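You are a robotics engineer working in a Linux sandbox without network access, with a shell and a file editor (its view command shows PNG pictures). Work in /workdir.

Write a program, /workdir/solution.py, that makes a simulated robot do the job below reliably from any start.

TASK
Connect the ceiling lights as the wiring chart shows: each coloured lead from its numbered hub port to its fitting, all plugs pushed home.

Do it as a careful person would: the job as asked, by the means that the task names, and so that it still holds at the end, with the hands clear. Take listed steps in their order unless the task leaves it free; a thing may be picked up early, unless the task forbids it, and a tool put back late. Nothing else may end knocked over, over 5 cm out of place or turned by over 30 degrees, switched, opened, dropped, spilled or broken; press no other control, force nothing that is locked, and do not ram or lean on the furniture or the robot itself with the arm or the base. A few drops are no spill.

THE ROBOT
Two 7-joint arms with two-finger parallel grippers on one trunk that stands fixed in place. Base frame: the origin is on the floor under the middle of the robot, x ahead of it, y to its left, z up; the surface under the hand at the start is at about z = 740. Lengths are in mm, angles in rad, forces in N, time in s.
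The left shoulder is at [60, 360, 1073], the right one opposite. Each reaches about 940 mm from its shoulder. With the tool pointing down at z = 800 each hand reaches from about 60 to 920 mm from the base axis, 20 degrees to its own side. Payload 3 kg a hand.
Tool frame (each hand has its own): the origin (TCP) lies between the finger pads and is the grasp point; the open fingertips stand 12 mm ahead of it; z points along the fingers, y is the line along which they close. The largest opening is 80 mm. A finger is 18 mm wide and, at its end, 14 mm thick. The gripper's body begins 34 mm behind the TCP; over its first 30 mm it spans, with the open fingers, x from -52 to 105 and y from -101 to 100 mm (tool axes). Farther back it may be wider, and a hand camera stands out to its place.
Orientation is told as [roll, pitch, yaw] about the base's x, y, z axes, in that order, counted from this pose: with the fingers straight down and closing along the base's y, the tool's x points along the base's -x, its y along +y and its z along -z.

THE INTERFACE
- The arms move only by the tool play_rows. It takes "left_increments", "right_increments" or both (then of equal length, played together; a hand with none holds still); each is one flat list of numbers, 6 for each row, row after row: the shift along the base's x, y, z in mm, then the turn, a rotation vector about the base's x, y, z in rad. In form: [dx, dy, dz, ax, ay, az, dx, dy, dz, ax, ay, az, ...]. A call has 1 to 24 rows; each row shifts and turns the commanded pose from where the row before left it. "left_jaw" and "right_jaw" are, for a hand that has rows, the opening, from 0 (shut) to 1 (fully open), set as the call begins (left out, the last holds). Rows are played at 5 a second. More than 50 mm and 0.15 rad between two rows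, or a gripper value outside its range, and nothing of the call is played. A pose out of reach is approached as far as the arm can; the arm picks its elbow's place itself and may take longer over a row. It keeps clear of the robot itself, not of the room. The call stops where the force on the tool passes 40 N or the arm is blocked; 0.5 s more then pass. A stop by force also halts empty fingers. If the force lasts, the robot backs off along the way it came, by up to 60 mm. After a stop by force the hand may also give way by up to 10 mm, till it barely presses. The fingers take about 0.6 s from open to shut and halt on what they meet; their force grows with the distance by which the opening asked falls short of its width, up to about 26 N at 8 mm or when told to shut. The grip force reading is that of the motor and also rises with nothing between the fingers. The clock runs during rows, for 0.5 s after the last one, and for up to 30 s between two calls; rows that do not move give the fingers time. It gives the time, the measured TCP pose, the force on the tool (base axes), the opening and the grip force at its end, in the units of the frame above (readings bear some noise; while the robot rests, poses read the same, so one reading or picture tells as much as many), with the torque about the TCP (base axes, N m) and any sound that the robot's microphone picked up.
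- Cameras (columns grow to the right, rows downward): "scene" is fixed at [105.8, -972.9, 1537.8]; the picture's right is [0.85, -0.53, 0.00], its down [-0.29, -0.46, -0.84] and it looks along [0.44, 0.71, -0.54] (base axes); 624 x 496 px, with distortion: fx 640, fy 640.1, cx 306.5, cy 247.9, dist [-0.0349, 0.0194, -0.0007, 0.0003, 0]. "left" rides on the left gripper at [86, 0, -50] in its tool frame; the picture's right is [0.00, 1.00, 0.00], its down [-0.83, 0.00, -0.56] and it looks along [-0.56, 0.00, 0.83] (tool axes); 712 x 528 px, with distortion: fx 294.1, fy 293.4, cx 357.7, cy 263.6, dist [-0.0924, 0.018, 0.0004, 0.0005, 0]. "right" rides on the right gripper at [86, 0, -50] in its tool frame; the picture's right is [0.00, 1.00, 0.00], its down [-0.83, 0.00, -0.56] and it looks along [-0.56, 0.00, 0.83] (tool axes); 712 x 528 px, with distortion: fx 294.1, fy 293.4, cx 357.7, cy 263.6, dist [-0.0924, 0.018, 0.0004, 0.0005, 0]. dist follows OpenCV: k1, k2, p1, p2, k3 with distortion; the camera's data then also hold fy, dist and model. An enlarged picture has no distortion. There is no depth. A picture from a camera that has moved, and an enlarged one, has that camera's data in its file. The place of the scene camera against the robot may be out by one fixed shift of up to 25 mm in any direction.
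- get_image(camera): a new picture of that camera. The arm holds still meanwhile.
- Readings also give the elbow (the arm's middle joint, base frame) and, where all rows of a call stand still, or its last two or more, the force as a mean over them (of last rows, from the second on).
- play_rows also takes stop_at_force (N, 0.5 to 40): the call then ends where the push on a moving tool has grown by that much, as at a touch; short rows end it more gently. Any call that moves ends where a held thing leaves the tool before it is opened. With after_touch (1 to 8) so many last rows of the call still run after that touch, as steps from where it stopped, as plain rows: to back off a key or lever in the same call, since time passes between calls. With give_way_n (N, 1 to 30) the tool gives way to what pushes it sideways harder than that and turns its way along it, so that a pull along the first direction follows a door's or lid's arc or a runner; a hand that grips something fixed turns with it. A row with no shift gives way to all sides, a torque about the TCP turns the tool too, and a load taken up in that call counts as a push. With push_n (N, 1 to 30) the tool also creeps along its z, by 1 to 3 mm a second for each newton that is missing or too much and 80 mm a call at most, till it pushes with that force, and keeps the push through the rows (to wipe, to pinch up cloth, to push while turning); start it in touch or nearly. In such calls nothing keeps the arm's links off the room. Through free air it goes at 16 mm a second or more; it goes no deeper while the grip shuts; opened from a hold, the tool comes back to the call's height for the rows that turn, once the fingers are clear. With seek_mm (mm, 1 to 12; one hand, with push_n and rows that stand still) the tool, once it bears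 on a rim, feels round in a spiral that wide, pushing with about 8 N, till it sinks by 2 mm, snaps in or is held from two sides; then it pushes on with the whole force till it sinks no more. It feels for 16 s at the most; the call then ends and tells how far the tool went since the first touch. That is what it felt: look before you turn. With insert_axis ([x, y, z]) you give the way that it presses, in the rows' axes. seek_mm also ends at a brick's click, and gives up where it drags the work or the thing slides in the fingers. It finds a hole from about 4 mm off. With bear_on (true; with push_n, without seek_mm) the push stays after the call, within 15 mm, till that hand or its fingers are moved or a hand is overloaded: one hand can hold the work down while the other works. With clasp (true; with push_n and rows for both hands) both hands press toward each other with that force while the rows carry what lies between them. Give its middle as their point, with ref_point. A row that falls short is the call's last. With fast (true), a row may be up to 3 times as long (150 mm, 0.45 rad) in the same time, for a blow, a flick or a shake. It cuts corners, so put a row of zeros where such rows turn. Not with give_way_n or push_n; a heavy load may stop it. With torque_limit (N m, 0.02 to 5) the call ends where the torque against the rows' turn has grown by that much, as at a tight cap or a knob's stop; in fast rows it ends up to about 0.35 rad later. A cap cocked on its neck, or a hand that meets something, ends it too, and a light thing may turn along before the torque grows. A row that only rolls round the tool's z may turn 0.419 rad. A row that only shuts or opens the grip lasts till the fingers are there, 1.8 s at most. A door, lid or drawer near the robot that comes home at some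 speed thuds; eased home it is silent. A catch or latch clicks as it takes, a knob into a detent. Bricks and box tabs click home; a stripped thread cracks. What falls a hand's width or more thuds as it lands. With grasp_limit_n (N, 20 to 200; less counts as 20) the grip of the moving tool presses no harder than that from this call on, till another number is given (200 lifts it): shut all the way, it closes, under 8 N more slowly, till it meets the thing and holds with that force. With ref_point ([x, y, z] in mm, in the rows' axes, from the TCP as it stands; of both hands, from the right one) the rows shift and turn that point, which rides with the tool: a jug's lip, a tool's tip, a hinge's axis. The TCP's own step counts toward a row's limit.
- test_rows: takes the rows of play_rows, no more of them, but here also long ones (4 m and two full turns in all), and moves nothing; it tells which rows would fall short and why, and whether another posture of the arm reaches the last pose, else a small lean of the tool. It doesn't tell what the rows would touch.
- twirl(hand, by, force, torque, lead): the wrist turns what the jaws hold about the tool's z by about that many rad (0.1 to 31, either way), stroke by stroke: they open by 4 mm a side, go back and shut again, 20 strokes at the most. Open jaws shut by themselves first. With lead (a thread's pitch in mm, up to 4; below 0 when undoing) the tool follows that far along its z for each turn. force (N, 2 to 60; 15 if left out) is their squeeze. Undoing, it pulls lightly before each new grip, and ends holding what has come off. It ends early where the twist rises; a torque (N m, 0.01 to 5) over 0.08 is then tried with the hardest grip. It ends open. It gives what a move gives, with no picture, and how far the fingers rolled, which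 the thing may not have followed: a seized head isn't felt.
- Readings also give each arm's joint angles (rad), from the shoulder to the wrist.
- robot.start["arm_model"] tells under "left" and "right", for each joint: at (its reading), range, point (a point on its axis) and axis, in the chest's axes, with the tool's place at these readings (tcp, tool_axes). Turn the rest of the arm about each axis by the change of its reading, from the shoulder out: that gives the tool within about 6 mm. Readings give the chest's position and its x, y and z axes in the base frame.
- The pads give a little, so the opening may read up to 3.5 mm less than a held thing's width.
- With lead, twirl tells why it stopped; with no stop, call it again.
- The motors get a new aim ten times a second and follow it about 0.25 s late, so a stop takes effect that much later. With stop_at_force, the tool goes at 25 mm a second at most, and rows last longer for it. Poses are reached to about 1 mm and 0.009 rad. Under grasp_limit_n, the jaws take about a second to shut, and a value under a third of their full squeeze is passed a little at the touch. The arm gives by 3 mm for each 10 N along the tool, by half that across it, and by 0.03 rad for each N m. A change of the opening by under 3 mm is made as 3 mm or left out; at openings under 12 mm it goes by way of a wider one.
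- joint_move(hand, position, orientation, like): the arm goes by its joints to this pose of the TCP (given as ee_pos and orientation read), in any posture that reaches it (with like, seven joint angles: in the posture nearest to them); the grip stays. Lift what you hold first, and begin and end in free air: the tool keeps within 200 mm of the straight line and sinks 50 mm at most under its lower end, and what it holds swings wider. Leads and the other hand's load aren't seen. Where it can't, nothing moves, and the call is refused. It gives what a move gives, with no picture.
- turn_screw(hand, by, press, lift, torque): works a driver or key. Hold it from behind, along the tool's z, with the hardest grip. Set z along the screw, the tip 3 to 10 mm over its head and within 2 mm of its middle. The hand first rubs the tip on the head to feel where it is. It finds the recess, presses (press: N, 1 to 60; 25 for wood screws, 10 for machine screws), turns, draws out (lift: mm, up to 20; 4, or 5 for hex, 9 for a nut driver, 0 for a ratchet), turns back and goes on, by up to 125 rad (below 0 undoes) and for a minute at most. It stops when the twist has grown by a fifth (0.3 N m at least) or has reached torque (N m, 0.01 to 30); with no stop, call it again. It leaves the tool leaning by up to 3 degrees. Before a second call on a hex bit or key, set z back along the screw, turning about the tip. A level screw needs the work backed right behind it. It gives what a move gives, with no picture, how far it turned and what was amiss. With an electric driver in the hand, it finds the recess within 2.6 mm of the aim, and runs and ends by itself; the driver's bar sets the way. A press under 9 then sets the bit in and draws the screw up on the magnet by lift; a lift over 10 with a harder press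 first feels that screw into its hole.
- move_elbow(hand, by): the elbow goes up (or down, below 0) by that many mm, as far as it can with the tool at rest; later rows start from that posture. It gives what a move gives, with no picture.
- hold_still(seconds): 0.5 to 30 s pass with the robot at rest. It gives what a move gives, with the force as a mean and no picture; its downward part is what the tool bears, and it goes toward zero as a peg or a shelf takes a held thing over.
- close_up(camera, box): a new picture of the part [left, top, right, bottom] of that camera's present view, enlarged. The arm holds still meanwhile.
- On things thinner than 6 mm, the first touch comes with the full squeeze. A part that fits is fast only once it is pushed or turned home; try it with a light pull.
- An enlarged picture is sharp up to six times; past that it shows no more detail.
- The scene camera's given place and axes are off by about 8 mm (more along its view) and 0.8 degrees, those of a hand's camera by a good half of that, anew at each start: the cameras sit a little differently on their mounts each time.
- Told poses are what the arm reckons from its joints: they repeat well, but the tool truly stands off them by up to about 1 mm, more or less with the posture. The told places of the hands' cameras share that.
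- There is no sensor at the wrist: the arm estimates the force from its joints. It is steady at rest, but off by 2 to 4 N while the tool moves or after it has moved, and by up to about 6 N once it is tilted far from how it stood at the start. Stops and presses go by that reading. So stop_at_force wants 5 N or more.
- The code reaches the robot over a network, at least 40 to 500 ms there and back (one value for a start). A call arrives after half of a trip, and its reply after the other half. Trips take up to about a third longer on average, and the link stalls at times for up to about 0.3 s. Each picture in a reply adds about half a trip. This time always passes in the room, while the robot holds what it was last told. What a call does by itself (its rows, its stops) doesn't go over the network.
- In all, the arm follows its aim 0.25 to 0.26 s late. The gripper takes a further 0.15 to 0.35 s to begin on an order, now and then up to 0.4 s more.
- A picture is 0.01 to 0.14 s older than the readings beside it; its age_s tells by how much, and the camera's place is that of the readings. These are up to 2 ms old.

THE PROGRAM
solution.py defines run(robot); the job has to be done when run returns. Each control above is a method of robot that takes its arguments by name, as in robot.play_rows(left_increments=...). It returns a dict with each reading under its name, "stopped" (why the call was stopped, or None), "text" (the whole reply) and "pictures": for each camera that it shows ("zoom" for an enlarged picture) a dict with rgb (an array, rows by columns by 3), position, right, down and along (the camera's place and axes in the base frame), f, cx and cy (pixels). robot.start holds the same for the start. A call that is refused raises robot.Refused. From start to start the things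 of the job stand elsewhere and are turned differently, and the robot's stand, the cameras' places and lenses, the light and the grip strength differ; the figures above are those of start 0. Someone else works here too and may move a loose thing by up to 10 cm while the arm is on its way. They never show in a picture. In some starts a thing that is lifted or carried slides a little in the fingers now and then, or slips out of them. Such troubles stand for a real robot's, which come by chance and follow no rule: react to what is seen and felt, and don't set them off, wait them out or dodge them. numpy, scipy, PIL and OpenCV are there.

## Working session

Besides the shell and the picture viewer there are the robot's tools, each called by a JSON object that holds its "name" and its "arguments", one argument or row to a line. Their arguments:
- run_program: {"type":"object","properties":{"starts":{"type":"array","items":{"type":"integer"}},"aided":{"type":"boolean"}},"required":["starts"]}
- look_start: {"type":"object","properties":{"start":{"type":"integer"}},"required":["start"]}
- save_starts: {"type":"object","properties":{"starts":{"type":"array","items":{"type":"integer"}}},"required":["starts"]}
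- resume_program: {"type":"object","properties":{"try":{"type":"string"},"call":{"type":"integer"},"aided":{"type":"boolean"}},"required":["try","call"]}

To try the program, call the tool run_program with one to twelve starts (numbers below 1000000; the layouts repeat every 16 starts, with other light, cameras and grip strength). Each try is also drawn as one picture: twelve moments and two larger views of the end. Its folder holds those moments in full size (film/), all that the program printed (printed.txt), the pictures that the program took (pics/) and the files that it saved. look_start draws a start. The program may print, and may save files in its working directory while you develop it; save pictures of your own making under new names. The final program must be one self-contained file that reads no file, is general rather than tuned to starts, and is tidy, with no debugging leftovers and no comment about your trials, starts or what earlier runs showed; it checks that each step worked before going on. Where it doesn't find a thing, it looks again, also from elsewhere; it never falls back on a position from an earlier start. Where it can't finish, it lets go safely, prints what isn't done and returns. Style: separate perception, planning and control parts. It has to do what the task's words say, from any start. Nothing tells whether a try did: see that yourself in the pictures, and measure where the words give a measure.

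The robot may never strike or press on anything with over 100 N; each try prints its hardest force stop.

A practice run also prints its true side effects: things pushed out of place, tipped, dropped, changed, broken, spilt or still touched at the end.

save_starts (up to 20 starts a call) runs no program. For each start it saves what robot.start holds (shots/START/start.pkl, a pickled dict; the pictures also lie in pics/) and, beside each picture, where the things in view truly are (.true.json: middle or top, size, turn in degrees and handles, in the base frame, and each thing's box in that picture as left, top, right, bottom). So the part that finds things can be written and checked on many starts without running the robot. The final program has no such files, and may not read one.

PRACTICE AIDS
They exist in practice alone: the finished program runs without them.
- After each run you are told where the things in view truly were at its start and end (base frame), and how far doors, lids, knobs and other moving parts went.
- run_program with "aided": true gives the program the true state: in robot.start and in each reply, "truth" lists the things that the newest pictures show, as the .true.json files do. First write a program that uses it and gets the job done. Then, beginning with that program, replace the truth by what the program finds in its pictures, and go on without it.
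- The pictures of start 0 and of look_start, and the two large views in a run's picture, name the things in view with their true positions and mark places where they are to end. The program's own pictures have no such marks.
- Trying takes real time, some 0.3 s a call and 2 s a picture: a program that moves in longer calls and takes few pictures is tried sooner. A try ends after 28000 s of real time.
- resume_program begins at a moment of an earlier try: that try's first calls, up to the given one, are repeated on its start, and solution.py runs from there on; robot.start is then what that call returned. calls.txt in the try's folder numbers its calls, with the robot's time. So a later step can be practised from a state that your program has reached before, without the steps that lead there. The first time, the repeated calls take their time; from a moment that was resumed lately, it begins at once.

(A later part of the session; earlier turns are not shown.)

```bash
cd /workdir/dev; cat src/50_plan.py src/60_control.py
```

```text
# ======================================================================
# Planning
# ======================================================================
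# A spot is a pose of the tool, given as x, y, z, yaw and tilt (see tool_pose); its yaw is not wrapped.

SHOULDER, REACH, WRIST_RANGE = np.array([60.0, 360.0]), 790.0, (-3.95, 2.2)
CABLE_LENGTH = 420.0
CORD = np.array([(BOOT[0, 0] - 25, -4.0, -9.0), (BOOT[0, 0], 4.0, 3.0)])  # the stiff start of a cable
LANE_DEPTH, LANE_STEP = 122.0, 55.0  # from the sockets to the plugs laid out, and from one lane to the next
OWN_LANES = (-3.5, -1.5, 1.5, 3.5)  # in steps from the middle of the hub


@dataclass(eq=False)
class Lead:
    colour: str
    sockets: dict  # name -> pose, the hub's port first
    loose: list = field(default_factory=list)  # poses of the plugs that lie on the table, as last seen
    seated: set = field(default_factory=set)  # names of the sockets that hold a plug of it
    slid: list = field(default_factory=list)  # (from, to) of the slides since it was last lifted
    hindered: bool = False  # whether something kept the fingers from taking it just now
    mishaps: int = 0

    @property
    def span(self):
        port, fitting = self.sockets.values()
        return np.linalg.norm(port.origin - fitting.origin)

    def ends(self):
        return self.loose + [home_pose(self.sockets[name]) for name in self.seated]

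    def open_sockets(self):
        return [name for name in self.sockets if name not in self.seated]

    def take_from(self, sightings):
        """Note where the loose plugs lie, if all are among the sightings; returns whether they are."""
        poses = [pose for pose, _, colour in sightings if colour == self.colour]
        complete = len(poses) >= len(self.open_sockets())
        if complete:
            self.loose = poses[:len(self.open_sockets())]
        return complete

    def has_slid(self, plug, shift):
        """Whether much the same slide was tried before; the cable may well undo it again."""
        return any(np.linalg.norm(plug.origin - start) < 6 and np.linalg.norm(plug.origin + shift - end) < 22
                   for start, end in self.slid)

    def next_socket(self):
        """The farther socket comes first: that spreads the springy cable, so the other plug is not dragged along."""
        return max(self.open_sockets(),
                   key=lambda name: np.linalg.norm(self.sockets[name].origin - middle(self.loose).origin))

    def plug_for(self, name):
        """The loose plug that gets to that socket without crossing the other."""
        side = self.sockets[name].origin[1] - middle(self.sockets.values()).origin[1]
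        return max(self.loose, key=lambda plug: side * plug.origin @ middle(self.loose).axes[:, 1])


@dataclass(eq=False)
class Move:
    """What one hand is to do: come down at start with that opening, and go to the end at that height."""
    hand: str
    start: np.ndarray
    end: np.ndarray
    opening: float = 0.0
    lift: float = 0.0


def best_first(options):
    return [option for cost, option in sorted(options, key=lambda item: item[0]) if cost < np.inf]


def home_pose(socket, gap=0.0):
    """The pose of a plug whose shoulder is that far from the socket."""
    return socket @ level_pose((-PLUG_SHOULDER - gap, 0, 0), 0)


def spot_pose(spot):
    return tool_pose(spot[:3], *spot[3:])


def spot_of(pose, yaw):
    """The tool's pose as the spot whose yaw is nearest to that one."""
    yaw = yaw + wrapped(np.arctan2(-pose.axes[0, 1], pose.axes[1, 1]) - yaw)
    return np.array([*pose.origin, yaw, np.arctan2(pose.axes[:, 2] @ along(yaw), -pose.axes[2, 2])])


def raised(spot, by):
    return spot + (0, 0, by, 0, 0)


def astride(plug, back, lean, half_turns, skew=0.0):
    """The spot for taking a level plug so far behind its middle, the fingers leaning toward its nose.

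    With an odd number of half turns the camera is on the side of the nose.
    """
    rise = 4 - PLUG_HEIGHT / 2 + 12 * np.cos(lean) + 9 * abs(np.sin(lean))
    return np.array([*plug.place((-back, 0, rise)), plug.heading + half_turns * np.pi + skew, lean * (-1) ** half_turns])


def opening_for(count, skew=0.0):
    return 80.0 if count == 2 else PLUG_WIDTH / np.cos(skew) + 24 * abs(np.tan(skew)) + 11


def middle(plugs):
    """One level pose for plugs that lie side by side."""
    nose = sum(plug.axes[:, 0] for plug in plugs)
    return level_pose(np.mean([plug.origin for plug in plugs], axis=0), np.arctan2(nose[1], nose[0]))


def side_by_side(lane, apart):
    return [lane @ level_pose((0, side * apart / 2, 0), 0) for side in (-1, 1)]


def block(x, y, z, step=10):
    return grid(*(np.linspace(a, b, 1 + int(np.ceil(abs(b - a) / step))) for a, b in (x, y, z))).reshape(-1, 3)


def are_gathered(plugs):
    """Whether the open fingers fit round both plugs."""
    first, second = (middle(plugs).inverse() @ plug for plug in plugs)
    apart, skew = abs(first.origin - second.origin), abs(first.heading - second.heading)
    return apart[1] + PLUG_WIDTH + 16 * skew < 72.5 and apart[0] < 17 and skew < 0.45


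def outline(plugs):
    """Points, seen from above, on two plugs and along the likely course of their cable."""
    share = np.linspace(0, 1, 40)[:, None]
    weights = np.hstack([(1 - share) ** 3, 3 * share * (1 - share) ** 2, 3 * share ** 2 * (1 - share), share ** 3])
    for reach in range(40, 400, 10):
        first, second = (plug.place([(PLUG_REAR, 0, 0), (PLUG_REAR - reach, 0, 0)]) for plug in plugs)
        cable = weights @ np.vstack([first, second[::-1]])
        if np.linalg.norm(np.diff(cable, axis=0), axis=1).sum() > CABLE_LENGTH:
            break
    bodies = [plug.place(grid((-20, -7, 7, 22), (-11, 11), (0,)).reshape(-1, 3)) for plug in plugs]
    return np.vstack(bodies + [cable])[:, :2]


GRIPPER_BODY = np.vstack([
    block((-22, 22), (-101, 101), (-34, -34), 15), block((-30, 30), (-101, 101), (-46, -46), 15),
    block((-30, 30), (-101, 101), (-70, -100), 30), block((-52, -28), (-21, 21), (-46, -86), 14),
    block((30, 77), (-15, 15), (-55, -55), 15), block((77, 111), (-14, 14), (-48, -82), 17)])
FINGER = np.vstack([block((-9, 9), (0, 14), (-6, 12)), block((-10, 10), (6, 20), (-16, -16)),
                    block((-10, 10), (12, 26), (-28, -28))])
PLUG_POINTS = np.vstack([block(*box.T, step=14) for box in (BODY, NOSE, BOOT)])


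def gripper_points(spot, opening):
    finger = FINGER + (0, opening / 2, 0)
    return spot_pose(spot).place(np.vstack([GRIPPER_BODY, finger, finger * (1, -1, 1)]))


def plug_boxes(plugs):
    return [(plug, box) for plug in plugs for box in (BODY, NOSE, BOOT, CORD)]


def distances(points, boxes):
    """From each point to the nearest of the (pose, corners) boxes; negative inside."""
    nearest = np.full(len(points), 100.0)
    for pose, (low, high) in boxes:
        local = (points - pose.origin) @ pose.axes
        out = np.maximum(low - local, local - high)
        nearest = np.minimum(nearest, np.linalg.norm(np.maximum(out, 0), axis=1) + np.minimum(out.max(1), 0))
    return nearest


def clearance(points, boxes):
    centre = points.mean(0)
    reach = np.linalg.norm(points - centre, axis=1).max() + 30
    near = [(pose, box) for pose, box in boxes
            if np.linalg.norm(pose.place(box.mean(0)) - centre) < reach + np.linalg.norm(box[1] - box[0]) / 2]
    return distances(points, near).min()


def strain(hand, spot):
    """0 for an easy spot, more toward the end of the arm's reach or its wrist's range, infinite beyond."""
    out = spot[:2] - SHOULDER * (1, SIDE[hand])
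    twist = spot[3] - np.arctan2(out[1], out[0])
    outward = spot[4] * np.cos(twist)
    spare_reach = REACH + 150 * min(outward, 0) + 30 * np.clip(outward, 0, 0.3) - np.linalg.norm(out)
    spare_twist = min(SIDE[hand] * twist - WRIST_RANGE[0], WRIST_RANGE[1] - SIDE[hand] * twist)
    if spare_reach < 0 or spare_twist < 0:
        return np.inf
    return max(0, 1 - spare_reach / 60) + max(0, 1 - spare_twist / 0.5)


def by_either_hand(cost, start, end, *details):
    """The (cost, move) pairs of the hands that can go from start to end."""
    costs = {hand: cost + strain(hand, start) + strain(hand, end) for hand in HANDS}
    return [(costs[hand], Move(hand, start, end, *details)) for hand in HANDS if costs[hand] < np.inf]


class Bench:
    """What is known of the work, and the choices that follow from it."""

    def __init__(self, table, sockets, board, wiring):
        self.table = table
        self.leads = [Lead(colour, {f"port {port}": sockets[port], f"the {fitting}": sockets[fitting]})
                      for colour, (port, fitting) in wiring.items()]
        self.row = middle([sockets[port] for port in PORTS]).shifted(-SOCKET_LEVEL * UP)
        self.fixtures = [(board, np.array([(-12, -240, -150), (150, 240, 200)]))]
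        for name, socket in sockets.items():
            shapes = [(0, 28, 64)] if name in PORTS else [(-2, 44, 90), (40, 54, 105)]
            self.fixtures += [(socket, np.array([(front, -wide, -SOCKET_LEVEL), (90, wide, high - SOCKET_LEVEL)]))
                              for front, wide, high in shapes]

    # ---- Room

    def seated(self):
        return [home_pose(lead.sockets[name]) for lead in self.leads for name in lead.seated]

    def loose(self, but=()):
        return [plug for lead in self.leads for plug in lead.loose if plug not in but]

    def obstacles(self, but=()):
        return self.fixtures + plug_boxes(self.seated() + self.loose(but))

    def screens(self):
        """The things that stand in front of the table in a picture."""
        return self.fixtures + [(plug, BODY * 1.2) for plug in self.seated()]

    def has_room(self, plug, but, margin):
        return plug.origin[0] > self.table.front + 60 and clearance(plug.place(PLUG_POINTS), self.obstacles(but)) >= margin

    def gripper_fits(self, spot, opening, obstacles, margin):
        return (spot_pose(spot).place(GRIPPER_BODY)[:, 2].min() > self.table.level + 14
                and clearance(gripper_points(spot, opening), obstacles) >= margin)

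    # ---- Lanes: each lead is laid out, noses toward the sockets, near its port

    def lane(self, offset):
        return self.row @ level_pose((-LANE_DEPTH, offset, PLUG_HEIGHT / 2), 0)

    def own_offset(self, lead):
        ports = sorted(self.leads, key=lambda other: next(iter(other.sockets.values())).origin[1])
        return OWN_LANES[ports.index(lead)] * LANE_STEP

    def is_laid_out(self, lead):
        lane = self.lane(self.own_offset(lead)).inverse()
        return all((abs((lane @ plug).origin[:2]) < 50).all() and abs((lane @ plug).heading) < 0.6
                   for plug in lead.loose)

    def next_carry(self, leads):
        """The first (lead, lane) of the shortest series of carries that lays these leads out, or (None, None)."""
        offsets = np.arange(-8.5, 9) * LANE_STEP
        lanes = [self.lane(offset) for offset in offsets]
        rooms = [outline(side_by_side(lane, 70)) for lane in lanes]
        goals = [int(abs(offsets - self.own_offset(lead)).argmin()) for lead in leads]
        done = [self.is_laid_out(lead) for lead in leads]
        blocked = [{k for k, room in enumerate(rooms) if cdist(room, outline(lead.loose)).min() < 12} for lead in leads]

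        def place(index, lane):
            """Where that lead is when in that lane, and the hands that reach it there."""
            origin = middle(leads[index].loose).origin if lane is None else lanes[lane].origin
            spot = np.array([min(origin[0], lanes[0].origin[0]) - 7, origin[1], 0, 0, 0])
            return origin, {hand for hand in HANDS if strain(hand, spot) < np.inf}

        def left_to_do(state):
            return sum(lane != goal and not (lane is None and ready) for lane, goal, ready in zip(state, goals, done))

        places = {key: place(*key) for key in itertools.product(range(len(leads)), [None, *range(len(lanes))])}
        ticket = itertools.count()
        queue, visited = [(0, 0, 0, (None,) * len(leads), None)], set()
        while queue:
            _, _, cost, state, first = heapq.heappop(queue)
            if not left_to_do(state):
                return first or (None, None)
            if state in visited:
                continue
            visited.add(state)
            for index, lane in itertools.product(range(len(state)), range(len(lanes))):
                (here, near), (there, far) = places[index, state[index]], places[index, lane]
                taken = any(lane in blocked[other] if at is None else abs(at - lane) < 2
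                            for other, at in enumerate(state) if other != index)
                if near & far and not taken and lane != state[index]:
                    after = state[:index] + (lane,) + state[index + 1:]
                    spent = cost + 1 + np.linalg.norm(there - here) / 2000
                    heapq.heappush(queue, (spent + 1.2 * left_to_do(after), next(ticket), spent, after,
                                           first or (leads[index], lanes[lane])))
        return None, None

    # ---- Ways to move plugs, best first

    def grasps(self, pose, count, obstacles, margin):
        """Spots at which a hand can take so many plugs, whose middle is at that pose."""
        spots = (astride(pose, 7 + 8 * lean, lean, half_turns)
                 for lean, half_turns in itertools.product((0, 0.25, -0.25, 0.5, -0.5), range(-2, 3)))
        return [spot for spot in spots
                if by_either_hand(0, spot, spot) and self.gripper_fits(spot, opening_for(count), obstacles, margin)]

    def carries(self, plugs, pose, goal, margin):
        """Ways to take the plugs, whose middle is at that pose, and set them down at the goal."""
        options = []
        for start in self.grasps(pose, len(plugs), self.obstacles(plugs), margin):
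            for turn in wrapped(goal.heading - pose.heading) + 2 * np.pi * np.arange(-1, 2):
                end = np.array([*(goal @ pose.inverse()).place(start[:3])[:2], start[2], start[3] + turn, start[4]])
                if abs(turn) < 4.3 and self.gripper_fits(end, opening_for(len(plugs)), self.fixtures, margin):
                    loop_inward = max(0, -np.cos(pose.heading + np.linspace(0, turn, 20)).min()) ** 2
                    options += by_either_hand(abs(turn) / 4 + 2 * abs(start[4]) + 2 * loop_inward, start, end,
                                              opening_for(len(plugs)), 135 + 65 * (loop_inward > 0.2))
        return best_first(options)

    def carries_toward(self, plug, socket):
        """Ways to take one plug to the free place that is nearest to the socket."""
        places = [self.row @ level_pose((-depth, offset, PLUG_HEIGHT / 2), 0)
                  for depth in (LANE_DEPTH, LANE_DEPTH + 40) for offset in np.arange(-400, 401, 25)]
        for place in sorted(places, key=lambda place: np.linalg.norm(place.origin - socket.origin)):
            moves = self.has_room(place, [plug], 25) and self.carries([plug], plug, place, 3)
            if moves:
                return moves
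        return []

    def insertions(self, plug, socket, obstacles, margin):
        """Ways to take the plug and push it into the socket.  Closing fingers turn a skew plug straight."""
        options = []
        for half_turns, whole_turns in itertools.product((-1, 1), (-1, 0, 1)):
            for skew, lean, back in itertools.product((0, 0.25, -0.25, 0.5, -0.5), (0.45, 0.65), (15, 22)):
                start = astride(plug, back, lean, half_turns + 2 * whole_turns, skew)
                end = astride(home_pose(socket), back, lean, half_turns)
                opening, lift = opening_for(1, skew), min(100, 30 + 0.3 * abs(end[1] - start[1]))
                ways = by_either_hand(6 * abs(skew) + 3 * lean + back / 20, start, end, opening, lift)
                if ways and abs(end[3] - start[3]) < 1.9 and self.gripper_fits(start, opening, obstacles, margin):
                    options += ways
        return best_first(options)

    def slides(self, plug, shift):
        """Ways to press the shut fingertips on the plug and slide it by that much, if its path is free."""
        touching = min(clearance(plug.place(PLUG_POINTS), self.obstacles([plug])), 1) - 1.5
        if not all(self.has_room(plug.shifted(share * shift), [plug], touching) for share in np.linspace(0.2, 1, 5)):
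            return []
        fixed, loose, options = self.fixtures + plug_boxes(self.seated()), plug_boxes(self.loose([plug])), []
        touch = plug.place((BODY[:, 0].mean(), 0, PLUG_HEIGHT / 2))
        for yaw, tilt, aside in itertools.product(np.pi / 6 * np.arange(-7, 8), (0, 0.3, -0.3, -0.6), (0, -6, 6)):
            tip = tool_pose((0, 0, 0), yaw, tilt).place((9 * np.sign(tilt), 0, 12))
            start = np.array([*(touch + aside * plug.axes[:, 1] - tip), yaw, tilt])
            end = start + (*shift[:2], 0, 0, 0)
            points = np.vstack([gripper_points(spot, 0) for spot in (start, (start + end) / 2, end)])
            if by_either_hand(0, start, end) and clearance(points, fixed) >= 5:
                crowding = max(0, 7 - clearance(points, loose))
                options += by_either_hand(crowding + 4 * abs(tilt) + abs(yaw) / 4 + abs(aside) / 20, start, end)
        return best_first(options)

    def freeing_slides(self, lead, plug, ways_to_take):
        """The shortest new slide, of the plug or of one beside it, after which there are ways to take the plug.

        A slide along the cable tends to spring back, so it counts as longer.
        """
        near = [other for other in self.loose() if np.linalg.norm(other.origin - plug.origin) < 70]
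        ways = itertools.product([plug] if lead.hindered else near, range(14, 160, 12), np.pi / 8 * np.arange(16))
        for moved, shift in best_first((length * (1 + 1.5 * abs(np.cos(direction))) + 5 * (moved is not plug),
                                        (moved, length * along(moved.heading + direction)))
                                       for moved, length, direction in ways):
            there = moved.shifted(shift)
            if any(np.linalg.norm(there.origin - end) < 22 for _, end in lead.slid) or not self.has_room(there, [moved], 5):
                continue
            taken, others = (there, []) if moved is plug else (plug, [there])
            if ways_to_take(taken, self.obstacles([plug, moved]) + plug_boxes(others)):
                moves = self.slides(moved, shift)
                if moves:
                    lead.slid.append((moved.origin, there.origin))
                    return moves
        return []

    def gathering_slides(self, lead, goal):
        """The next slide toward having both plugs side by side where the fingers can take them together."""
        pair = middle(lead.loose)
        plugs = sorted(lead.loose, key=lambda plug: (pair.inverse() @ plug).origin[1])
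        apart = PLUG_WIDTH + 3
        centres = [plug.origin + side * apart / 2 * pair.axes[:, 1] for plug, side in zip(plugs, (1, -1))]
        centres += list(pair.origin + grid(np.arange(-140, 81, 10), np.arange(-100, 101, 20), [0]).reshape(-1, 3))
        options = []
        for centre in centres:
            pose = Pose(centre, pair.axes)
            shifts = [place.origin - plug.origin for place, plug in zip(side_by_side(pose, apart), plugs)]
            needed = [(plug, shift) for plug, shift in zip(plugs, shifts) if np.linalg.norm(shift) > 3]
            options.append((sum(40 + np.linalg.norm(shift) for _, shift in needed), (pose, needed)))
        for pose, needed in best_first(options):
            if (not any(lead.has_slid(*slide) for slide in needed)
                    and all(self.has_room(place, plugs, 4) for place in side_by_side(pose, apart))
                    and self.carries(plugs, pose, goal, 9)):
                for plug, shift in sorted(needed, key=lambda item: np.linalg.norm(item[1])):
                    moves = self.slides(plug, shift)
                    if moves:
                        lead.slid.append((plug.origin, plug.origin + shift))
                        return moves
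        return []
# ======================================================================
# Control: one arm
# ======================================================================

class Arm:
    def __init__(self, robot, hand):
        self.robot, self.hand = robot, hand
        self.mount, self.cast = np.zeros(6), np.zeros(3)
        self.spot = np.zeros(5)
        self.heard = ""
        self.note(robot.start)

    def note(self, reply):
        self.reply = reply
        self.pose = Pose(np.array(reply[f"{self.hand}_ee_pos"], float),
                         turned("xyz", reply[f"{self.hand}_orientation"]) @ TOOL_DOWN)
        self.spot = spot_of(self.pose, self.spot[3])
        self.opening = reply[f"{self.hand}_opening"]
        self.heard += str(reply.get("heard") or "")

    def rows_through(self, spots, step, turn):
        """Rows, of that length and turn at most, from where the tool is through the spots."""
        path = [self.spot]
        for spot in spots:
            change = spot - path[-1]
            count = max(1, int(np.ceil(max(np.linalg.norm(change[:3]) / step, np.linalg.norm(change[3:]) / turn))))
            path += list(np.linspace(path[-1], spot, count + 1)[1:])
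        poses = [self.pose] + [spot_pose(spot) for spot in path[1:]]
        return [np.r_[b.origin - a.origin, Rotation.from_matrix(b.axes @ a.axes.T).as_rotvec()]
                for a, b in zip(poses, poses[1:])]

    def play(self, rows, opening=None, **options):
        """Play the rows; returns why they were stopped, or None."""
        if opening is not None:
            options[f"{self.hand}_jaw"] = opening / 80
        for first in range(0, len(rows), 20):
            options[f"{self.hand}_increments"] = [float(value) for value in np.ravel(rows[first:first + 20])]
            self.note(self.robot.play_rows(**options))
            if self.reply["stopped"]:
                return self.reply["stopped"]
        return None

    def go(self, *spots, step=45.0, turn=0.13, opening=None, within=3.0):
        """Move through free air, and make sure of having arrived."""
        for _ in range(3):
            stopped = self.play(self.rows_through(spots, step, turn), opening)
            if stopped:
                raise Trouble(f"the {self.hand} arm was {stopped}")
            miss = abs(self.spot - spots[-1])
            if miss[:3].max() < within and miss[3:].max() < 0.02:
                return
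            spots, opening = spots[-1:], None
        if miss[:3].max() > 3 or miss[3:].max() > 0.04:
            raise Trouble(f"the {self.hand} arm cannot get there")

    def feel(self, spot, force, step=4.0):
        """Move slowly toward the spot; returns whether something was touched on the way."""
        return bool(self.play(self.rows_through([spot], step, 0.05), stop_at_force=force))

    def set_jaws(self, opening):
        self.play(np.zeros((1 if opening == 0 else 4, 6)), opening)

    def is_holding(self):
        return self.opening > 10 and self.reply[f"{self.hand}_gripper_force"] > 8

    def holds(self, count):
        """Whether the fingers are shut on so many plugs, across their width."""
        return abs(self.opening - count * (PLUG_WIDTH - 0.5)) < 1 + count

    def push(self, way, seeking=False):
        """Press the held plug that way, straight or feeling round for the opening."""
        manner = {"push_n": 20, "seek_mm": 5} if seeking else {"push_n": 25}
        self.play(np.zeros((10, 6)), insert_axis=[float(value) for value in way], **manner)

    def push_in(self, home, way):
        """Push the held plug that way, toward the spot at which it is home; returns whether it snapped in."""
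        self.heard = ""
        self.feel(home + (*(2 * way), 0, 0), force=6, step=2.0)
        on_the_rim = (home - self.spot)[:3] @ way > 9
        notes = [round((home - self.spot)[:3] @ way, 1)]
        for seeking in (on_the_rim, not on_the_rim):
            self.push(way, seeking)
            notes += [int(seeking), round((home - self.spot)[:3] @ way, 1), self.heard]
            if "snap" in self.heard:
                break
        print("   gap", *notes)
        return "snap" in self.heard

    def route(self, spot, height):
        """Spots that lead to this one over everything lower than that height."""
        here, there = (raised(end, max(0, height - end[2])) for end in (self.spot, spot))
        return [here, there, spot]

    def can_pass(self, spots):
        rows = self.rows_through(spots, 400.0, 1.0)
        reply = self.robot.test_rows(**{f"{self.hand}_increments": [float(value) for value in np.ravel(rows)]})
        return not reply.get(f"{self.hand} hand would fall short")

    def picture(self):
        return self.robot.get_image(camera=self.hand)["pictures"][self.hand]

    def view(self):
        return View(self.picture(), self.mount, self.cast)

    def close_view(self, points):
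        """An enlarged view of the points."""
        view = self.view()
        pixels, size = view.project(points), np.array(view.rgb.shape[1::-1])
        box = np.clip([pixels.min(0), pixels.max(0)], 0, size - 1).round().ravel()
        reply = self.robot.close_up(camera=self.hand, box=[int(value) for value in box])
        return View(reply["pictures"]["zoom"], self.mount)
```

```bash
cd /workdir/dev; cat src/70_job.py; cat harness.py; cat expbase.py exp.sh sl.sh
```

```text
# ======================================================================
# Control: the job
# ======================================================================

# Spots of the left hand, z over the table; the right hand's are their mirror images.
PARKED = np.array([450, 520, 310, 0, 0])
SURVEY = np.array([(660, 440, 260, 0, -0.15), (660, 120, 260, 0, -0.15), (680, -20, 180, 0.7, 0.3),
                   (680, 30, 170, 0, 0.3), (680, 260, 170, 0, 0.3), (690, 330, 180, -0.7, 0.3),
                   (740, 40, 320, 0, 0.55)])
SURVEY_SHIFTS = np.array([(0, 0, 0, 0, 0), (-25, 30, 15, 0.15, 0), (-10, -30, 30, -0.15, 0)])
TRAVEL_HEIGHT, HOVER_HEIGHT = 140.0, 75.0
LOOK_YAWS = (0.0, 0.7, -0.7)


class Hindered(Trouble):
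    """Something beside a plug keeps the fingers from taking it."""


class Lost(Trouble):
    """A lead's loose plugs are nowhere to be seen."""


def mirrored(spot, hand, level):
    return raised(spot * (1, SIDE[hand], 1, SIDE[hand], 1), level)


class Job:
    def __init__(self, robot):
        self.robot = robot
        self.arms = {hand: Arm(robot, hand) for hand in HANDS}
        self.active = "right"
        self.level = NOMINAL_TABLE
        self.bench = None

    # ---- Getting about

    def travel(self, arm, spot, opening=80.0):
        up, *rest = arm.route(spot, self.level + TRAVEL_HEIGHT)
        if up[2] > arm.spot[2] + 5:
            arm.go(up)
        arm.go(*rest, opening=opening)

    def use(self, hand):
        """That arm, once the other is out of its way."""
        if hand != self.active:
            for other in set(HANDS) - {hand}:
                self.travel(self.arms[other], mirrored(PARKED, other, self.level))
            self.active = hand
        return self.arms[hand]

    def feasible(self, moves):
        """The first of the moves that its arm can make, and that arm."""
        for move in moves[:12]:
            arm = self.use(move.hand)
            way = [move.start, raised(move.start, move.lift), raised(move.end, move.lift), move.end]
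            if arm.can_pass(arm.route(move.start, self.level + TRAVEL_HEIGHT)[:2] + way):
                return move, arm
        raise Trouble("neither arm can make the move")

    def let_go(self):
        """After a mishap: set down whatever is held, clear of the boxes, and rise."""
        arm = self.arms[self.active]
        if arm.is_holding():
            clear = np.r_[min(arm.spot[0], self.bench.row.origin[0] - 95), arm.spot[1:]]
            arm.play(arm.rows_through([clear], 8.0, 0.1))
            self.set_down(arm, arm.spot)
        arm.play(arm.rows_through([raised(arm.spot, max(0, self.level + TRAVEL_HEIGHT - arm.spot[2]))], 20.0, 0.1))

    @contextmanager
    def attempt(self, what, lead=None):
        """A step that may fail: then the hand lets go, and the lead is marked for a different try."""
        try:
            yield
        except (Trouble, self.robot.Refused) as trouble:
            print(f"{what}: {trouble}")
            if lead:
                lead.mishaps += 1
                lead.hindered = isinstance(trouble, Hindered)
            self.let_go()

    def withdraw(self):
        """Leave both hands open, and clear of the work."""
        for hand in (self.active, *(hand for hand in HANDS if hand != self.active)):
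            with self.attempt("Withdrawing"):
                self.active = hand
                self.let_go()
                self.travel(self.arms[hand], mirrored(PARKED, hand, self.level))

    # ---- Looking

    def survey(self, shift):
        """Calibrate the cameras, and find the table, the sockets and what the chart asks for."""
        views, points = {}, []
        for hand in HANDS:
            arm, pictures = self.use(hand), []
            for spot in SURVEY:
                self.travel(arm, mirrored(spot + shift, hand, NOMINAL_TABLE))
                pictures.append(arm.picture())
            arm.mount, features = calibrate(pictures)
            arm.cast = colour_cast(pictures)
            views[hand] = [View(picture, arm.mount, arm.cast) for picture in pictures]
            points.append(features)
        points = np.vstack(points)
        self.level = table_level(points)
        of_table = [view for hand in HANDS for view in views[hand][:2]]
        of_boxes = [view for hand in HANDS for view in views[hand][:-1]]
        sockets = name_sockets(of_boxes, find_sockets(of_boxes, self.level))
        face = middle(sockets.values()).origin[0]
        board = find_chart(points, face, self.level)
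        arm = self.use("left" if board.origin[1] > 40 else "right")
        self.travel(arm, np.array([face - 40, board.origin[1], self.level + 320, 0, 0.55]) + shift)
        wiring = read_chart(arm.close_view(face_sheet(board, 240, -150, 170, 40).reshape(-1, 3)), board)
        self.bench = Bench(find_table(of_table, self.level, face), sockets, board, wiring)
        for view in of_table:
            self.take_in(Look(view, self.bench.table, np.array([face - 100, view.origin[1], self.level])), 260)

    def take_in(self, look, radius):
        """Note the leads whose loose plugs can all be seen near the look's aim; returns all sightings."""
        leads = [lead for lead in self.bench.leads if lead.open_sockets()]
        sightings = distinct([sighting for lead in leads for sighting in look.plugs(lead.colour, radius, self.bench.screens())])
        for lead in leads:
            lead.take_from(sightings)
        return sightings

    def look_at(self, aim, yaw=0.0):
        """A look down on that place, with the arm in use if that reaches."""
        aim = np.array([*aim[:2], self.level])
        spot = np.array([*(aim - 20 * along(yaw) + 155 * UP), yaw, -0.1])
        hand = min(HANDS, key=lambda hand: (strain(hand, spot) + 2 * (hand != self.active), -SIDE[hand] * aim[1]))
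        while strain(hand, spot) == np.inf:
            spot[:2] += 0.03 * (SHOULDER * (1, SIDE[hand]) - spot[:2])
        arm = self.use(hand)
        self.travel(arm, spot)
        return Look(arm.view(), self.bench.table, aim)

    def find(self, lead):
        """Look where the lead was last seen, then all along the table, from several sides."""
        aims = [(self.bench.row.origin[0] - 110, y, yaw) for yaw in (0, 0.5) for y in (0, 220, 440, -220, -440)]
        if lead.ends():
            x, y, _ = middle(lead.loose or lead.ends()).origin
            aims.sort(key=lambda aim: (aim[2], abs(aim[1] - y)))
            aims[:0] = [(x, y, yaw) for yaw in np.roll(LOOK_YAWS, -lead.mishaps)]
        sightings = []
        for x, y, yaw in aims:
            sightings = distinct(sightings + self.take_in(self.look_at((x, y), yaw), 190))
            if lead.take_from(sightings):
                return
        raise Lost(f"the {lead.colour} lead cannot be found")

    def grip_of(self, arm, lead, grip, tolerance):
        """The pose of the held plug in the tool's frame: that one, unless its tip is seen farther off than so much."""
        pose, score = Look(arm.view(), self.bench.table, arm.pose.origin).held(lead.colour, arm.pose @ grip)
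        if score < SURELY_HELD or not arm.holds(1):
            raise Trouble("the plug does not sit in the fingers as it should")
        seen, ends = arm.pose.inverse() @ pose, [(PLUG_TIP, 0, 0), (PLUG_REAR, 0, 0)]
        return seen if np.linalg.norm(seen.place(ends) - grip.place(ends), axis=1).max() > tolerance else grip

    def gap_at(self, lead, name):
        """How far the lead's plug stands out of that socket; None if it isn't seen there from any side."""
        home = home_pose(lead.sockets[name])
        for yaw in LOOK_YAWS:
            gap = self.look_at(home.place((-25, 0, 0)), yaw).gap(lead.colour, home)
            if gap is not None:
                return gap
        return None

    # ---- Handling plugs

    def slide(self, lead, moves):
        """Press the shut fingertips on a plug and slide it over the table."""
        lead.hindered = False
        move, arm = self.feasible(moves)
        self.travel(arm, raised(move.start, HOVER_HEIGHT), opening=0.0)
        arm.go(raised(move.start, 30), step=20.0, within=1.5)
        if not arm.feel(raised(move.start, -5), force=6, step=2.0):
            raise Trouble("the plug was not under the fingertips")
        rows = arm.rows_through([arm.spot + move.end - move.start], 7.0, 0.1)
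        arm.play([np.zeros(6)] * 2 + rows, push_n=6)
        arm.play(arm.rows_through([raised(arm.spot, 20)], 5.0, 0.1))

    def pick(self, arm, lead, plugs, move):
        """Take hold of one plug or two, after a last look from just above."""
        self.travel(arm, raised(move.start, HOVER_HEIGHT))
        look = Look(arm.view(), self.bench.table, middle(plugs).origin)
        fits = [look.refit(lead.colour, plug) for plug in plugs]
        pose = middle([plug for plug, _ in fits])
        if min(score for _, score in fits) < SURE - 0.08 or np.linalg.norm(pose.origin - middle(plugs).origin) > 7:
            raise Trouble("the plug is no longer where it was")
        self.grip(arm, spot_of(pose @ middle(plugs).inverse() @ spot_pose(move.start), move.start[3]), move.opening, len(plugs))
        lead.slid, lead.hindered = [], False

    def grip(self, arm, spot, opening, count):
        """Come down to the spot, and shut the fingers on so many plugs."""
        arm.go(raised(spot, 38), step=15.0, opening=opening, within=1.2)
        if arm.feel(spot, force=9) and arm.spot[2] > spot[2] + 4:
            raise Hindered("the fingers met something on the way down")
        arm.set_jaws(0)
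        if not arm.holds(count):
            held = arm.opening
            arm.set_jaws(opening)
            raise Hindered(f"the fingers closed to {held:.0f} mm")

    def set_down(self, arm, spot):
        floor = np.array([*spot[:2], self.level + 14, *spot[3:]])
        arm.play(arm.rows_through([raised(floor, min(35, arm.spot[2] - floor[2]))], 20.0, 0.1))
        arm.feel(floor, force=6, step=3.0)
        arm.set_jaws(min(80, arm.opening + 12))

    def carry(self, lead, plugs, moves):
        """Lift the plugs, with their cable, over everything else and set them down."""
        move, arm = self.feasible(moves)
        self.pick(arm, lead, plugs, move)
        with self.following(arm, lead, plugs):
            arm.go(raised(arm.spot, move.lift), step=25.0)
            arm.go(raised(move.end, move.lift), step=25.0, turn=0.1)
            self.set_down(arm, move.end)

    @contextmanager
    def following(self, arm, lead, plugs):
        """Keep track of held plugs, so that they are looked for where the hand ends."""
        start = arm.pose
        try:
            yield
        finally:
            shift = arm.pose @ start.inverse()
            lead.loose = [level_pose((*(shift @ plug).origin[:2], plug.origin[2]), (shift @ plug).heading)
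                          if plug in plugs else plug for plug in lead.loose]

    def insert(self, lead, plug, name, moves):
        """Take the plug to the socket of that name and push it home."""
        move, arm = self.feasible(moves)
        socket = lead.sockets[name]
        self.pick(arm, lead, [plug], move)
        grip = spot_pose(raised(move.end, arm.spot[2] - move.start[2])).inverse() @ home_pose(socket)

        def spot_for(gap):
            return spot_of(home_pose(socket, gap) @ grip.inverse(), move.end[3])

        with self.following(arm, lead, [plug]):
            arm.go(raised(arm.spot, move.lift), step=15.0)
            arm.go(np.r_[spot_for(45)[:2], arm.spot[2], spot_for(45)[3:]], spot_for(45), step=20.0, turn=0.08)
            for tolerance in (3, 0, 0):
                grip = self.grip_of(arm, lead, grip, tolerance)
                if not self.bench.gripper_fits(spot_for(0), PLUG_WIDTH, self.bench.fixtures, 1):
                    raise Trouble("the plug has tipped too far in the fingers")
                arm.go(spot_for(30), spot_for(19), step=10.0, turn=0.05, within=1.2)
                if arm.push_in(spot_for(0), socket.axes[:, 0]):
                    break
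                print("   no snap")
                arm.go(spot_for(45), step=6.0)
            else:
                raise Trouble("the plug did not go home")
            lead.loose.remove(plug)
            lead.seated.add(name)
        self.release(arm)

    def release(self, arm):
        """Let go of a plug in its socket."""
        arm.set_jaws(PLUG_WIDTH + 8)
        arm.go(arm.spot + (-5, 0, 45, 0, 0), step=12.0)

    def press_home(self, socket, gap):
        """Take a plug that stands so far out of the socket, and push it in."""
        move, arm = self.feasible(self.bench.insertions(home_pose(socket, gap), socket, self.bench.fixtures, 1))
        self.travel(arm, raised(move.start, HOVER_HEIGHT))
        self.grip(arm, move.start, move.opening, 1)
        arm.push(socket.axes[:, 0])
        self.release(arm)

    # ---- The steps of the job

    def lay_out(self):
        """Bring each lead, both plugs at once, to its lane."""
        bench = self.bench
        for lead in bench.leads:
            with self.attempt("Looking for the leads"):
                if not lead.loose:
                    self.find(lead)
        tries = Counter()
        while True:
            leads = [lead for lead in bench.leads if lead.loose and tries[lead] < 16]
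            lead, _ = bench.next_carry(leads)
            if lead is None:
                return
            tries[lead] += 1
            with self.attempt(f"Laying out the {lead.colour} lead", lead):
                self.find(lead)
                chosen, lane = bench.next_carry(leads)
                if chosen is lead:
                    self.move_toward(lead, lane)

    def move_toward(self, lead, lane):
        """Carry both plugs to the lane, or slide them together for that, or else carry one alone."""
        bench = self.bench
        pair = middle(lead.loose)
        moves = not lead.hindered and are_gathered(lead.loose) and bench.carries(lead.loose, pair, lane, 5)
        if moves:
            print(f"carry {lead.colour} to {lane.origin.round()}")
            return self.carry(lead, lead.loose, moves)
        parallel = all(abs(wrapped(plug.heading - pair.heading)) < 0.5 for plug in lead.loose)
        moves = parallel and len(lead.slid) < 6 and bench.gathering_slides(lead, lane)
        if moves:
            print(f"gather {lead.colour} {moves[0].start.round(2).tolist()} {(moves[0].end - moves[0].start)[:2].round()}")
            return self.slide(lead, moves)
        self.bring(lead, max(lead.loose, key=lambda plug: np.linalg.norm(plug.origin - lane.origin)), lane)

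    def bring(self, lead, plug, goal):
        """Carry one plug toward the goal, or slide it free for that."""
        bench = self.bench
        moves = not lead.hindered and bench.carries_toward(plug, goal)
        if moves:
            print(f"bring {lead.colour}")
            return self.carry(lead, [plug], moves)
        print(f"loosen {lead.colour}")
        self.slide(lead, bench.freeing_slides(lead, plug, lambda pose, obstacles: bench.grasps(pose, 1, obstacles, 6)))

    def advance(self, lead):
        """Plug in the next end of the lead, or do what has to come before that."""
        bench = self.bench
        self.find(lead)
        name = lead.next_socket()
        plug, socket = lead.plug_for(name), lead.sockets[name]
        moves = not lead.hindered and bench.insertions(plug, socket, bench.obstacles([plug]), 3)
        if moves:
            print(f"insert {lead.colour} {name} {moves[0].start.round(2).tolist()}")
            return self.insert(lead, plug, name, moves)
        moves = bench.insertions(plug, socket, [], 0) and bench.freeing_slides(
            lead, plug, lambda pose, obstacles: bench.insertions(pose, socket, obstacles, 6))
        if moves:
            print(f"free {lead.colour} {moves[0].start.round(2).tolist()} {(moves[0].end - moves[0].start)[:2].round()}")
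            return self.slide(lead, moves)
        self.bring(lead, plug, socket)

    def connect(self, lead):
        for _ in range(16):
            if lead.open_sockets():
                with self.attempt(f"Plugging in the {lead.colour} lead", lead):
                    try:
                        self.advance(lead)
                    except Lost:
                        return

    def inspect(self):
        """Look at every socket and press home what stands out; returns whether all was found in order."""
        in_order = True
        sockets = [(lead, name) for lead in self.bench.leads for name in lead.sockets]
        for lead, name in sorted(sockets, key=lambda item: -SIDE[self.active] * item[0].sockets[item[1]].origin[1]):
            with self.attempt(f"Checking {name}"):
                gap = self.gap_at(lead, name)
                print(f"check {name} {gap and round(gap, 1)}")
                if gap is None or gap > 3.5 or name not in lead.seated:
                    in_order = False
                    lead.seated.discard(name)
                    if gap is not None:
                        self.press_home(lead.sockets[name], gap)
                        lead.seated.add(name)
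        return in_order

    def work(self):
        for shift in SURVEY_SHIFTS:
            with self.attempt("Survey"):
                if self.bench is None:
                    self.survey(shift)
        if self.bench is None:
            return
        self.lay_out()
        for _ in range(3):
            for lead in sorted(self.bench.leads, key=lambda lead: -lead.span):
                self.connect(lead)
            if self.inspect():
                return

    def left_undone(self):
        if self.bench is None:
            return ["any lead, as the sockets or the chart could not be made out"]
        return [f"the {lead.colour} lead to {name}" for lead in self.bench.leads for name in lead.open_sockets()]


def run(robot):
    job = Job(robot)
    try:
        job.work()
    finally:
        job.withdraw()
        undone = job.left_undone()
        print("Not connected: " + "; ".join(undone) if undone else "All leads are connected.")


# ---------------- development harness ----------------
import pickle, time, traceback
LOG=[]
class Spy:
    def __init__(s,r): s.r=r; s.start=r.start; s.Refused=r.Refused; s.n=0; s.truth=None; s.t=0; s.job=None
    def __getattr__(s,k):
        f=getattr(s.r,k)
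        def g(**a):
            s.n+=1; out=f(**a); s.t=out.get('time',s.t)
            if out.get('truth') is not None and k in('get_image',): s.truth=out['truth']
            rec=dict(n=s.n,call=k,t=s.t,stopped=out.get('stopped'),heard=out.get('heard'),args={q:v for q,v in a.items() if 'increments' not in q})
            h=s.job.active
            if h and h+'_ee_pos' in out: rec.update({q:out[h+'_'+q] for q in('ee_pos','orientation','force','opening','gripper_force')})
            if k=='get_image':
                A=s.job.arms[a['camera']]; rec.update(truth=out.get('truth'),mount=A.mount,cast=A.cast,pose=(A.pose.origin,A.pose.axes),hand=a['camera'])
            if k=='test_rows': rec['short']=[v for q,v in out.items() if 'fall short' in q]
            LOG.append(rec); return out
        return g
def true_plugs(colour):
    return [(np.array(t['centre']),np.radians(t['yaw']+90),t['tilt']) for t in (SPY.truth or []) if t['name']==colour+' plug']
def perr(colour,p):
    T=true_plugs(colour)
    if not T: return None
    c,h,tilt=min(T,key=lambda t:np.linalg.norm(t[0]-p.origin))
    return (p.origin-c).round(1).tolist(),round(np.degrees(wrapped(p.heading-h))),tilt
_print=print; LINES=[]
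def print(*a):
    LINES.append(f'[{SPY.n} {SPY.t:.0f}s] '+' '.join(str(x) for x in a))
_take=Job.take_in
def take_in(self,look,radius):
    seen=_take(self,look,radius)
    LOG.append(dict(n=SPY.n,call='take_in',aim=look.aim,seen=[(p.origin,p.heading,sc,c) for p,sc,c in seen],seated={l.colour:set(l.seated) for l in self.bench.leads}))
    for p,sc,c in seen:
        e=perr(c,p)
        if e and SPY.n>36 and (np.abs(e[0]).max()>4 or abs(e[1])>6 or abs(e[2]-90)>6): print('   !!',c,p.origin.round(),round(float(sc),2),e)
    return seen
Job.take_in=take_in
def true_held(colour,pose):
    T=true_plugs(colour)
    if not T: return None
    c,h,t=min(T,key=lambda t:np.linalg.norm(t[0]-pose.origin))
    return Pose(c.astype(float),turned('yz',[-np.radians(t-90),h]))
def delta(a,b):
    d=a.inverse()@b; return d.origin.round(1).tolist(),round(np.degrees(Rotation.from_matrix(d.axes).as_rotvec()[1]))
_held=Look.held
def held(self,colour,pose):
    p,sc=_held(self,colour,pose); t=true_held(colour,pose)
    LOG.append(dict(n=SPY.n,call='inhand',colour=colour,prior=(pose.origin,pose.axes),fit=(p.origin,p.axes)))
    print('   inhand fit',delta(pose,p),round(float(sc),2),'true',t and delta(pose,t))
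    return p,sc
Look.held=held
def verdict(job):
    if not SPY.start.get('truth'): return ''
    T={}
    for r in [r for r in LOG if r['call']=='get_image'][-8:]:
        for t in r['truth']:
            if t['name'].endswith('plug'): T[t['name'],tuple(np.round(np.array(t['centre'])/10))]=t
    bad=[]
    for l in job.bench.leads:
        for k,s in l.sockets.items():
            h=home_pose(s).origin
            if not any(t['name']==l.colour+' plug' and t['centre'][0]>=760 and np.abs(t['centre']-h).max()<3.5 and abs(t['yaw']+90)<4 for t in T.values()): bad.append(l.colour+' '+k)
    return 'BAD '+str(bad) if bad else 'ALL HOME'
_run=run; _init=Job.__init__
def init(self,robot):
    robot.job=self; _init(self,robot)
Job.__init__=init
def run(robot):
    global SPY
    SPY=Spy(robot); t=time.process_time()
    v='?'
    try: _run(SPY); v=verdict(SPY.job)
    except Exception: print(traceback.format_exc()); v='CRASH'
    print(v)
    b=SPY.job.bench
    info=b and dict(table=vars(b.table),sockets={k:(p.origin,p.heading) for l in b.leads for k,p in l.sockets.items()},board=(b.fixtures[0][0].origin,b.fixtures[0][0].axes))
    pickle.dump(dict(log=LOG,info=info),open('log.pkl','wb')); open('lines.txt','w').write('\n'.join(LINES)+'\n')
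    _print('cpu',round(time.process_time()-t),'seated',b and sum(len(l.seated) for l in b.leads),'troubles',sum(': ' in l for l in LINES),v)

def restore(robot,run_dir,seated=()):
    global SPY
    SPY=Spy(robot); d=pickle.load(open('/workdir/runs/'+run_dir+'/log.pkl','rb')); I=d['info']
    job=Job(SPY)
    for r in d['log']:
        if r['call']=='get_image' and r['n']>40: job.arms[r['hand']].mount=r['mount']
    T=Table(**I['table']); job.level=T.level
    S={k.replace('port ','').replace('the ',''):level_pose(*v) for k,v in I['sockets'].items()}
    job.bench=Bench(T,S,Pose(*I['board']),dict(white=('1','white downlight'),red=('2','exit sign'),blue=('3','presence sensor'),black=('4','black downlight')))
    L={l.colour:l for l in job.bench.leads}
    for l in L.values(): l.seated={k for k in l.sockets if k in seated}
    return job,L
def state(colour): return [([round(v) for v in t['centre']],t['yaw'],t['tilt'],t['foot_top_z'][1]) for t in SPY.truth if t['name']==colour+' plug']
def run(robot):
    try: experiment(robot)
    except Exception: print(traceback.format_exc())
    b=SPY.job.bench
    info=dict(table=vars(b.table),sockets={k:(p.origin,p.heading) for l in b.leads for k,p in l.sockets.items()},board=(b.fixtures[0][0].origin,b.fixtures[0][0].axes))
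    pickle.dump(dict(log=LOG,info=info),open('log.pkl','wb')); open('lines.txt','w').write('\n'.join(LINES)+'\n')
    _print('\n'.join(l for l in LINES if '!!' not in l and 'inhand' not in l))
#!/bin/bash
cd /workdir/dev; cat src/*.py harness.py expbase.py $1 > ../solution.py
#!/bin/bash
# short log
for d in "$@"; do echo "== $d"; grep -v 'inhand' /workdir/runs/$d/lines.txt | sed 's/ [0-9]*s\]/]/; s/Plugging in the//; s/Laying the leads out//; s/the commanded pose.*//; s/  */ /g' | cut -c1-150 | tr '\n' ' '; echo; done
```

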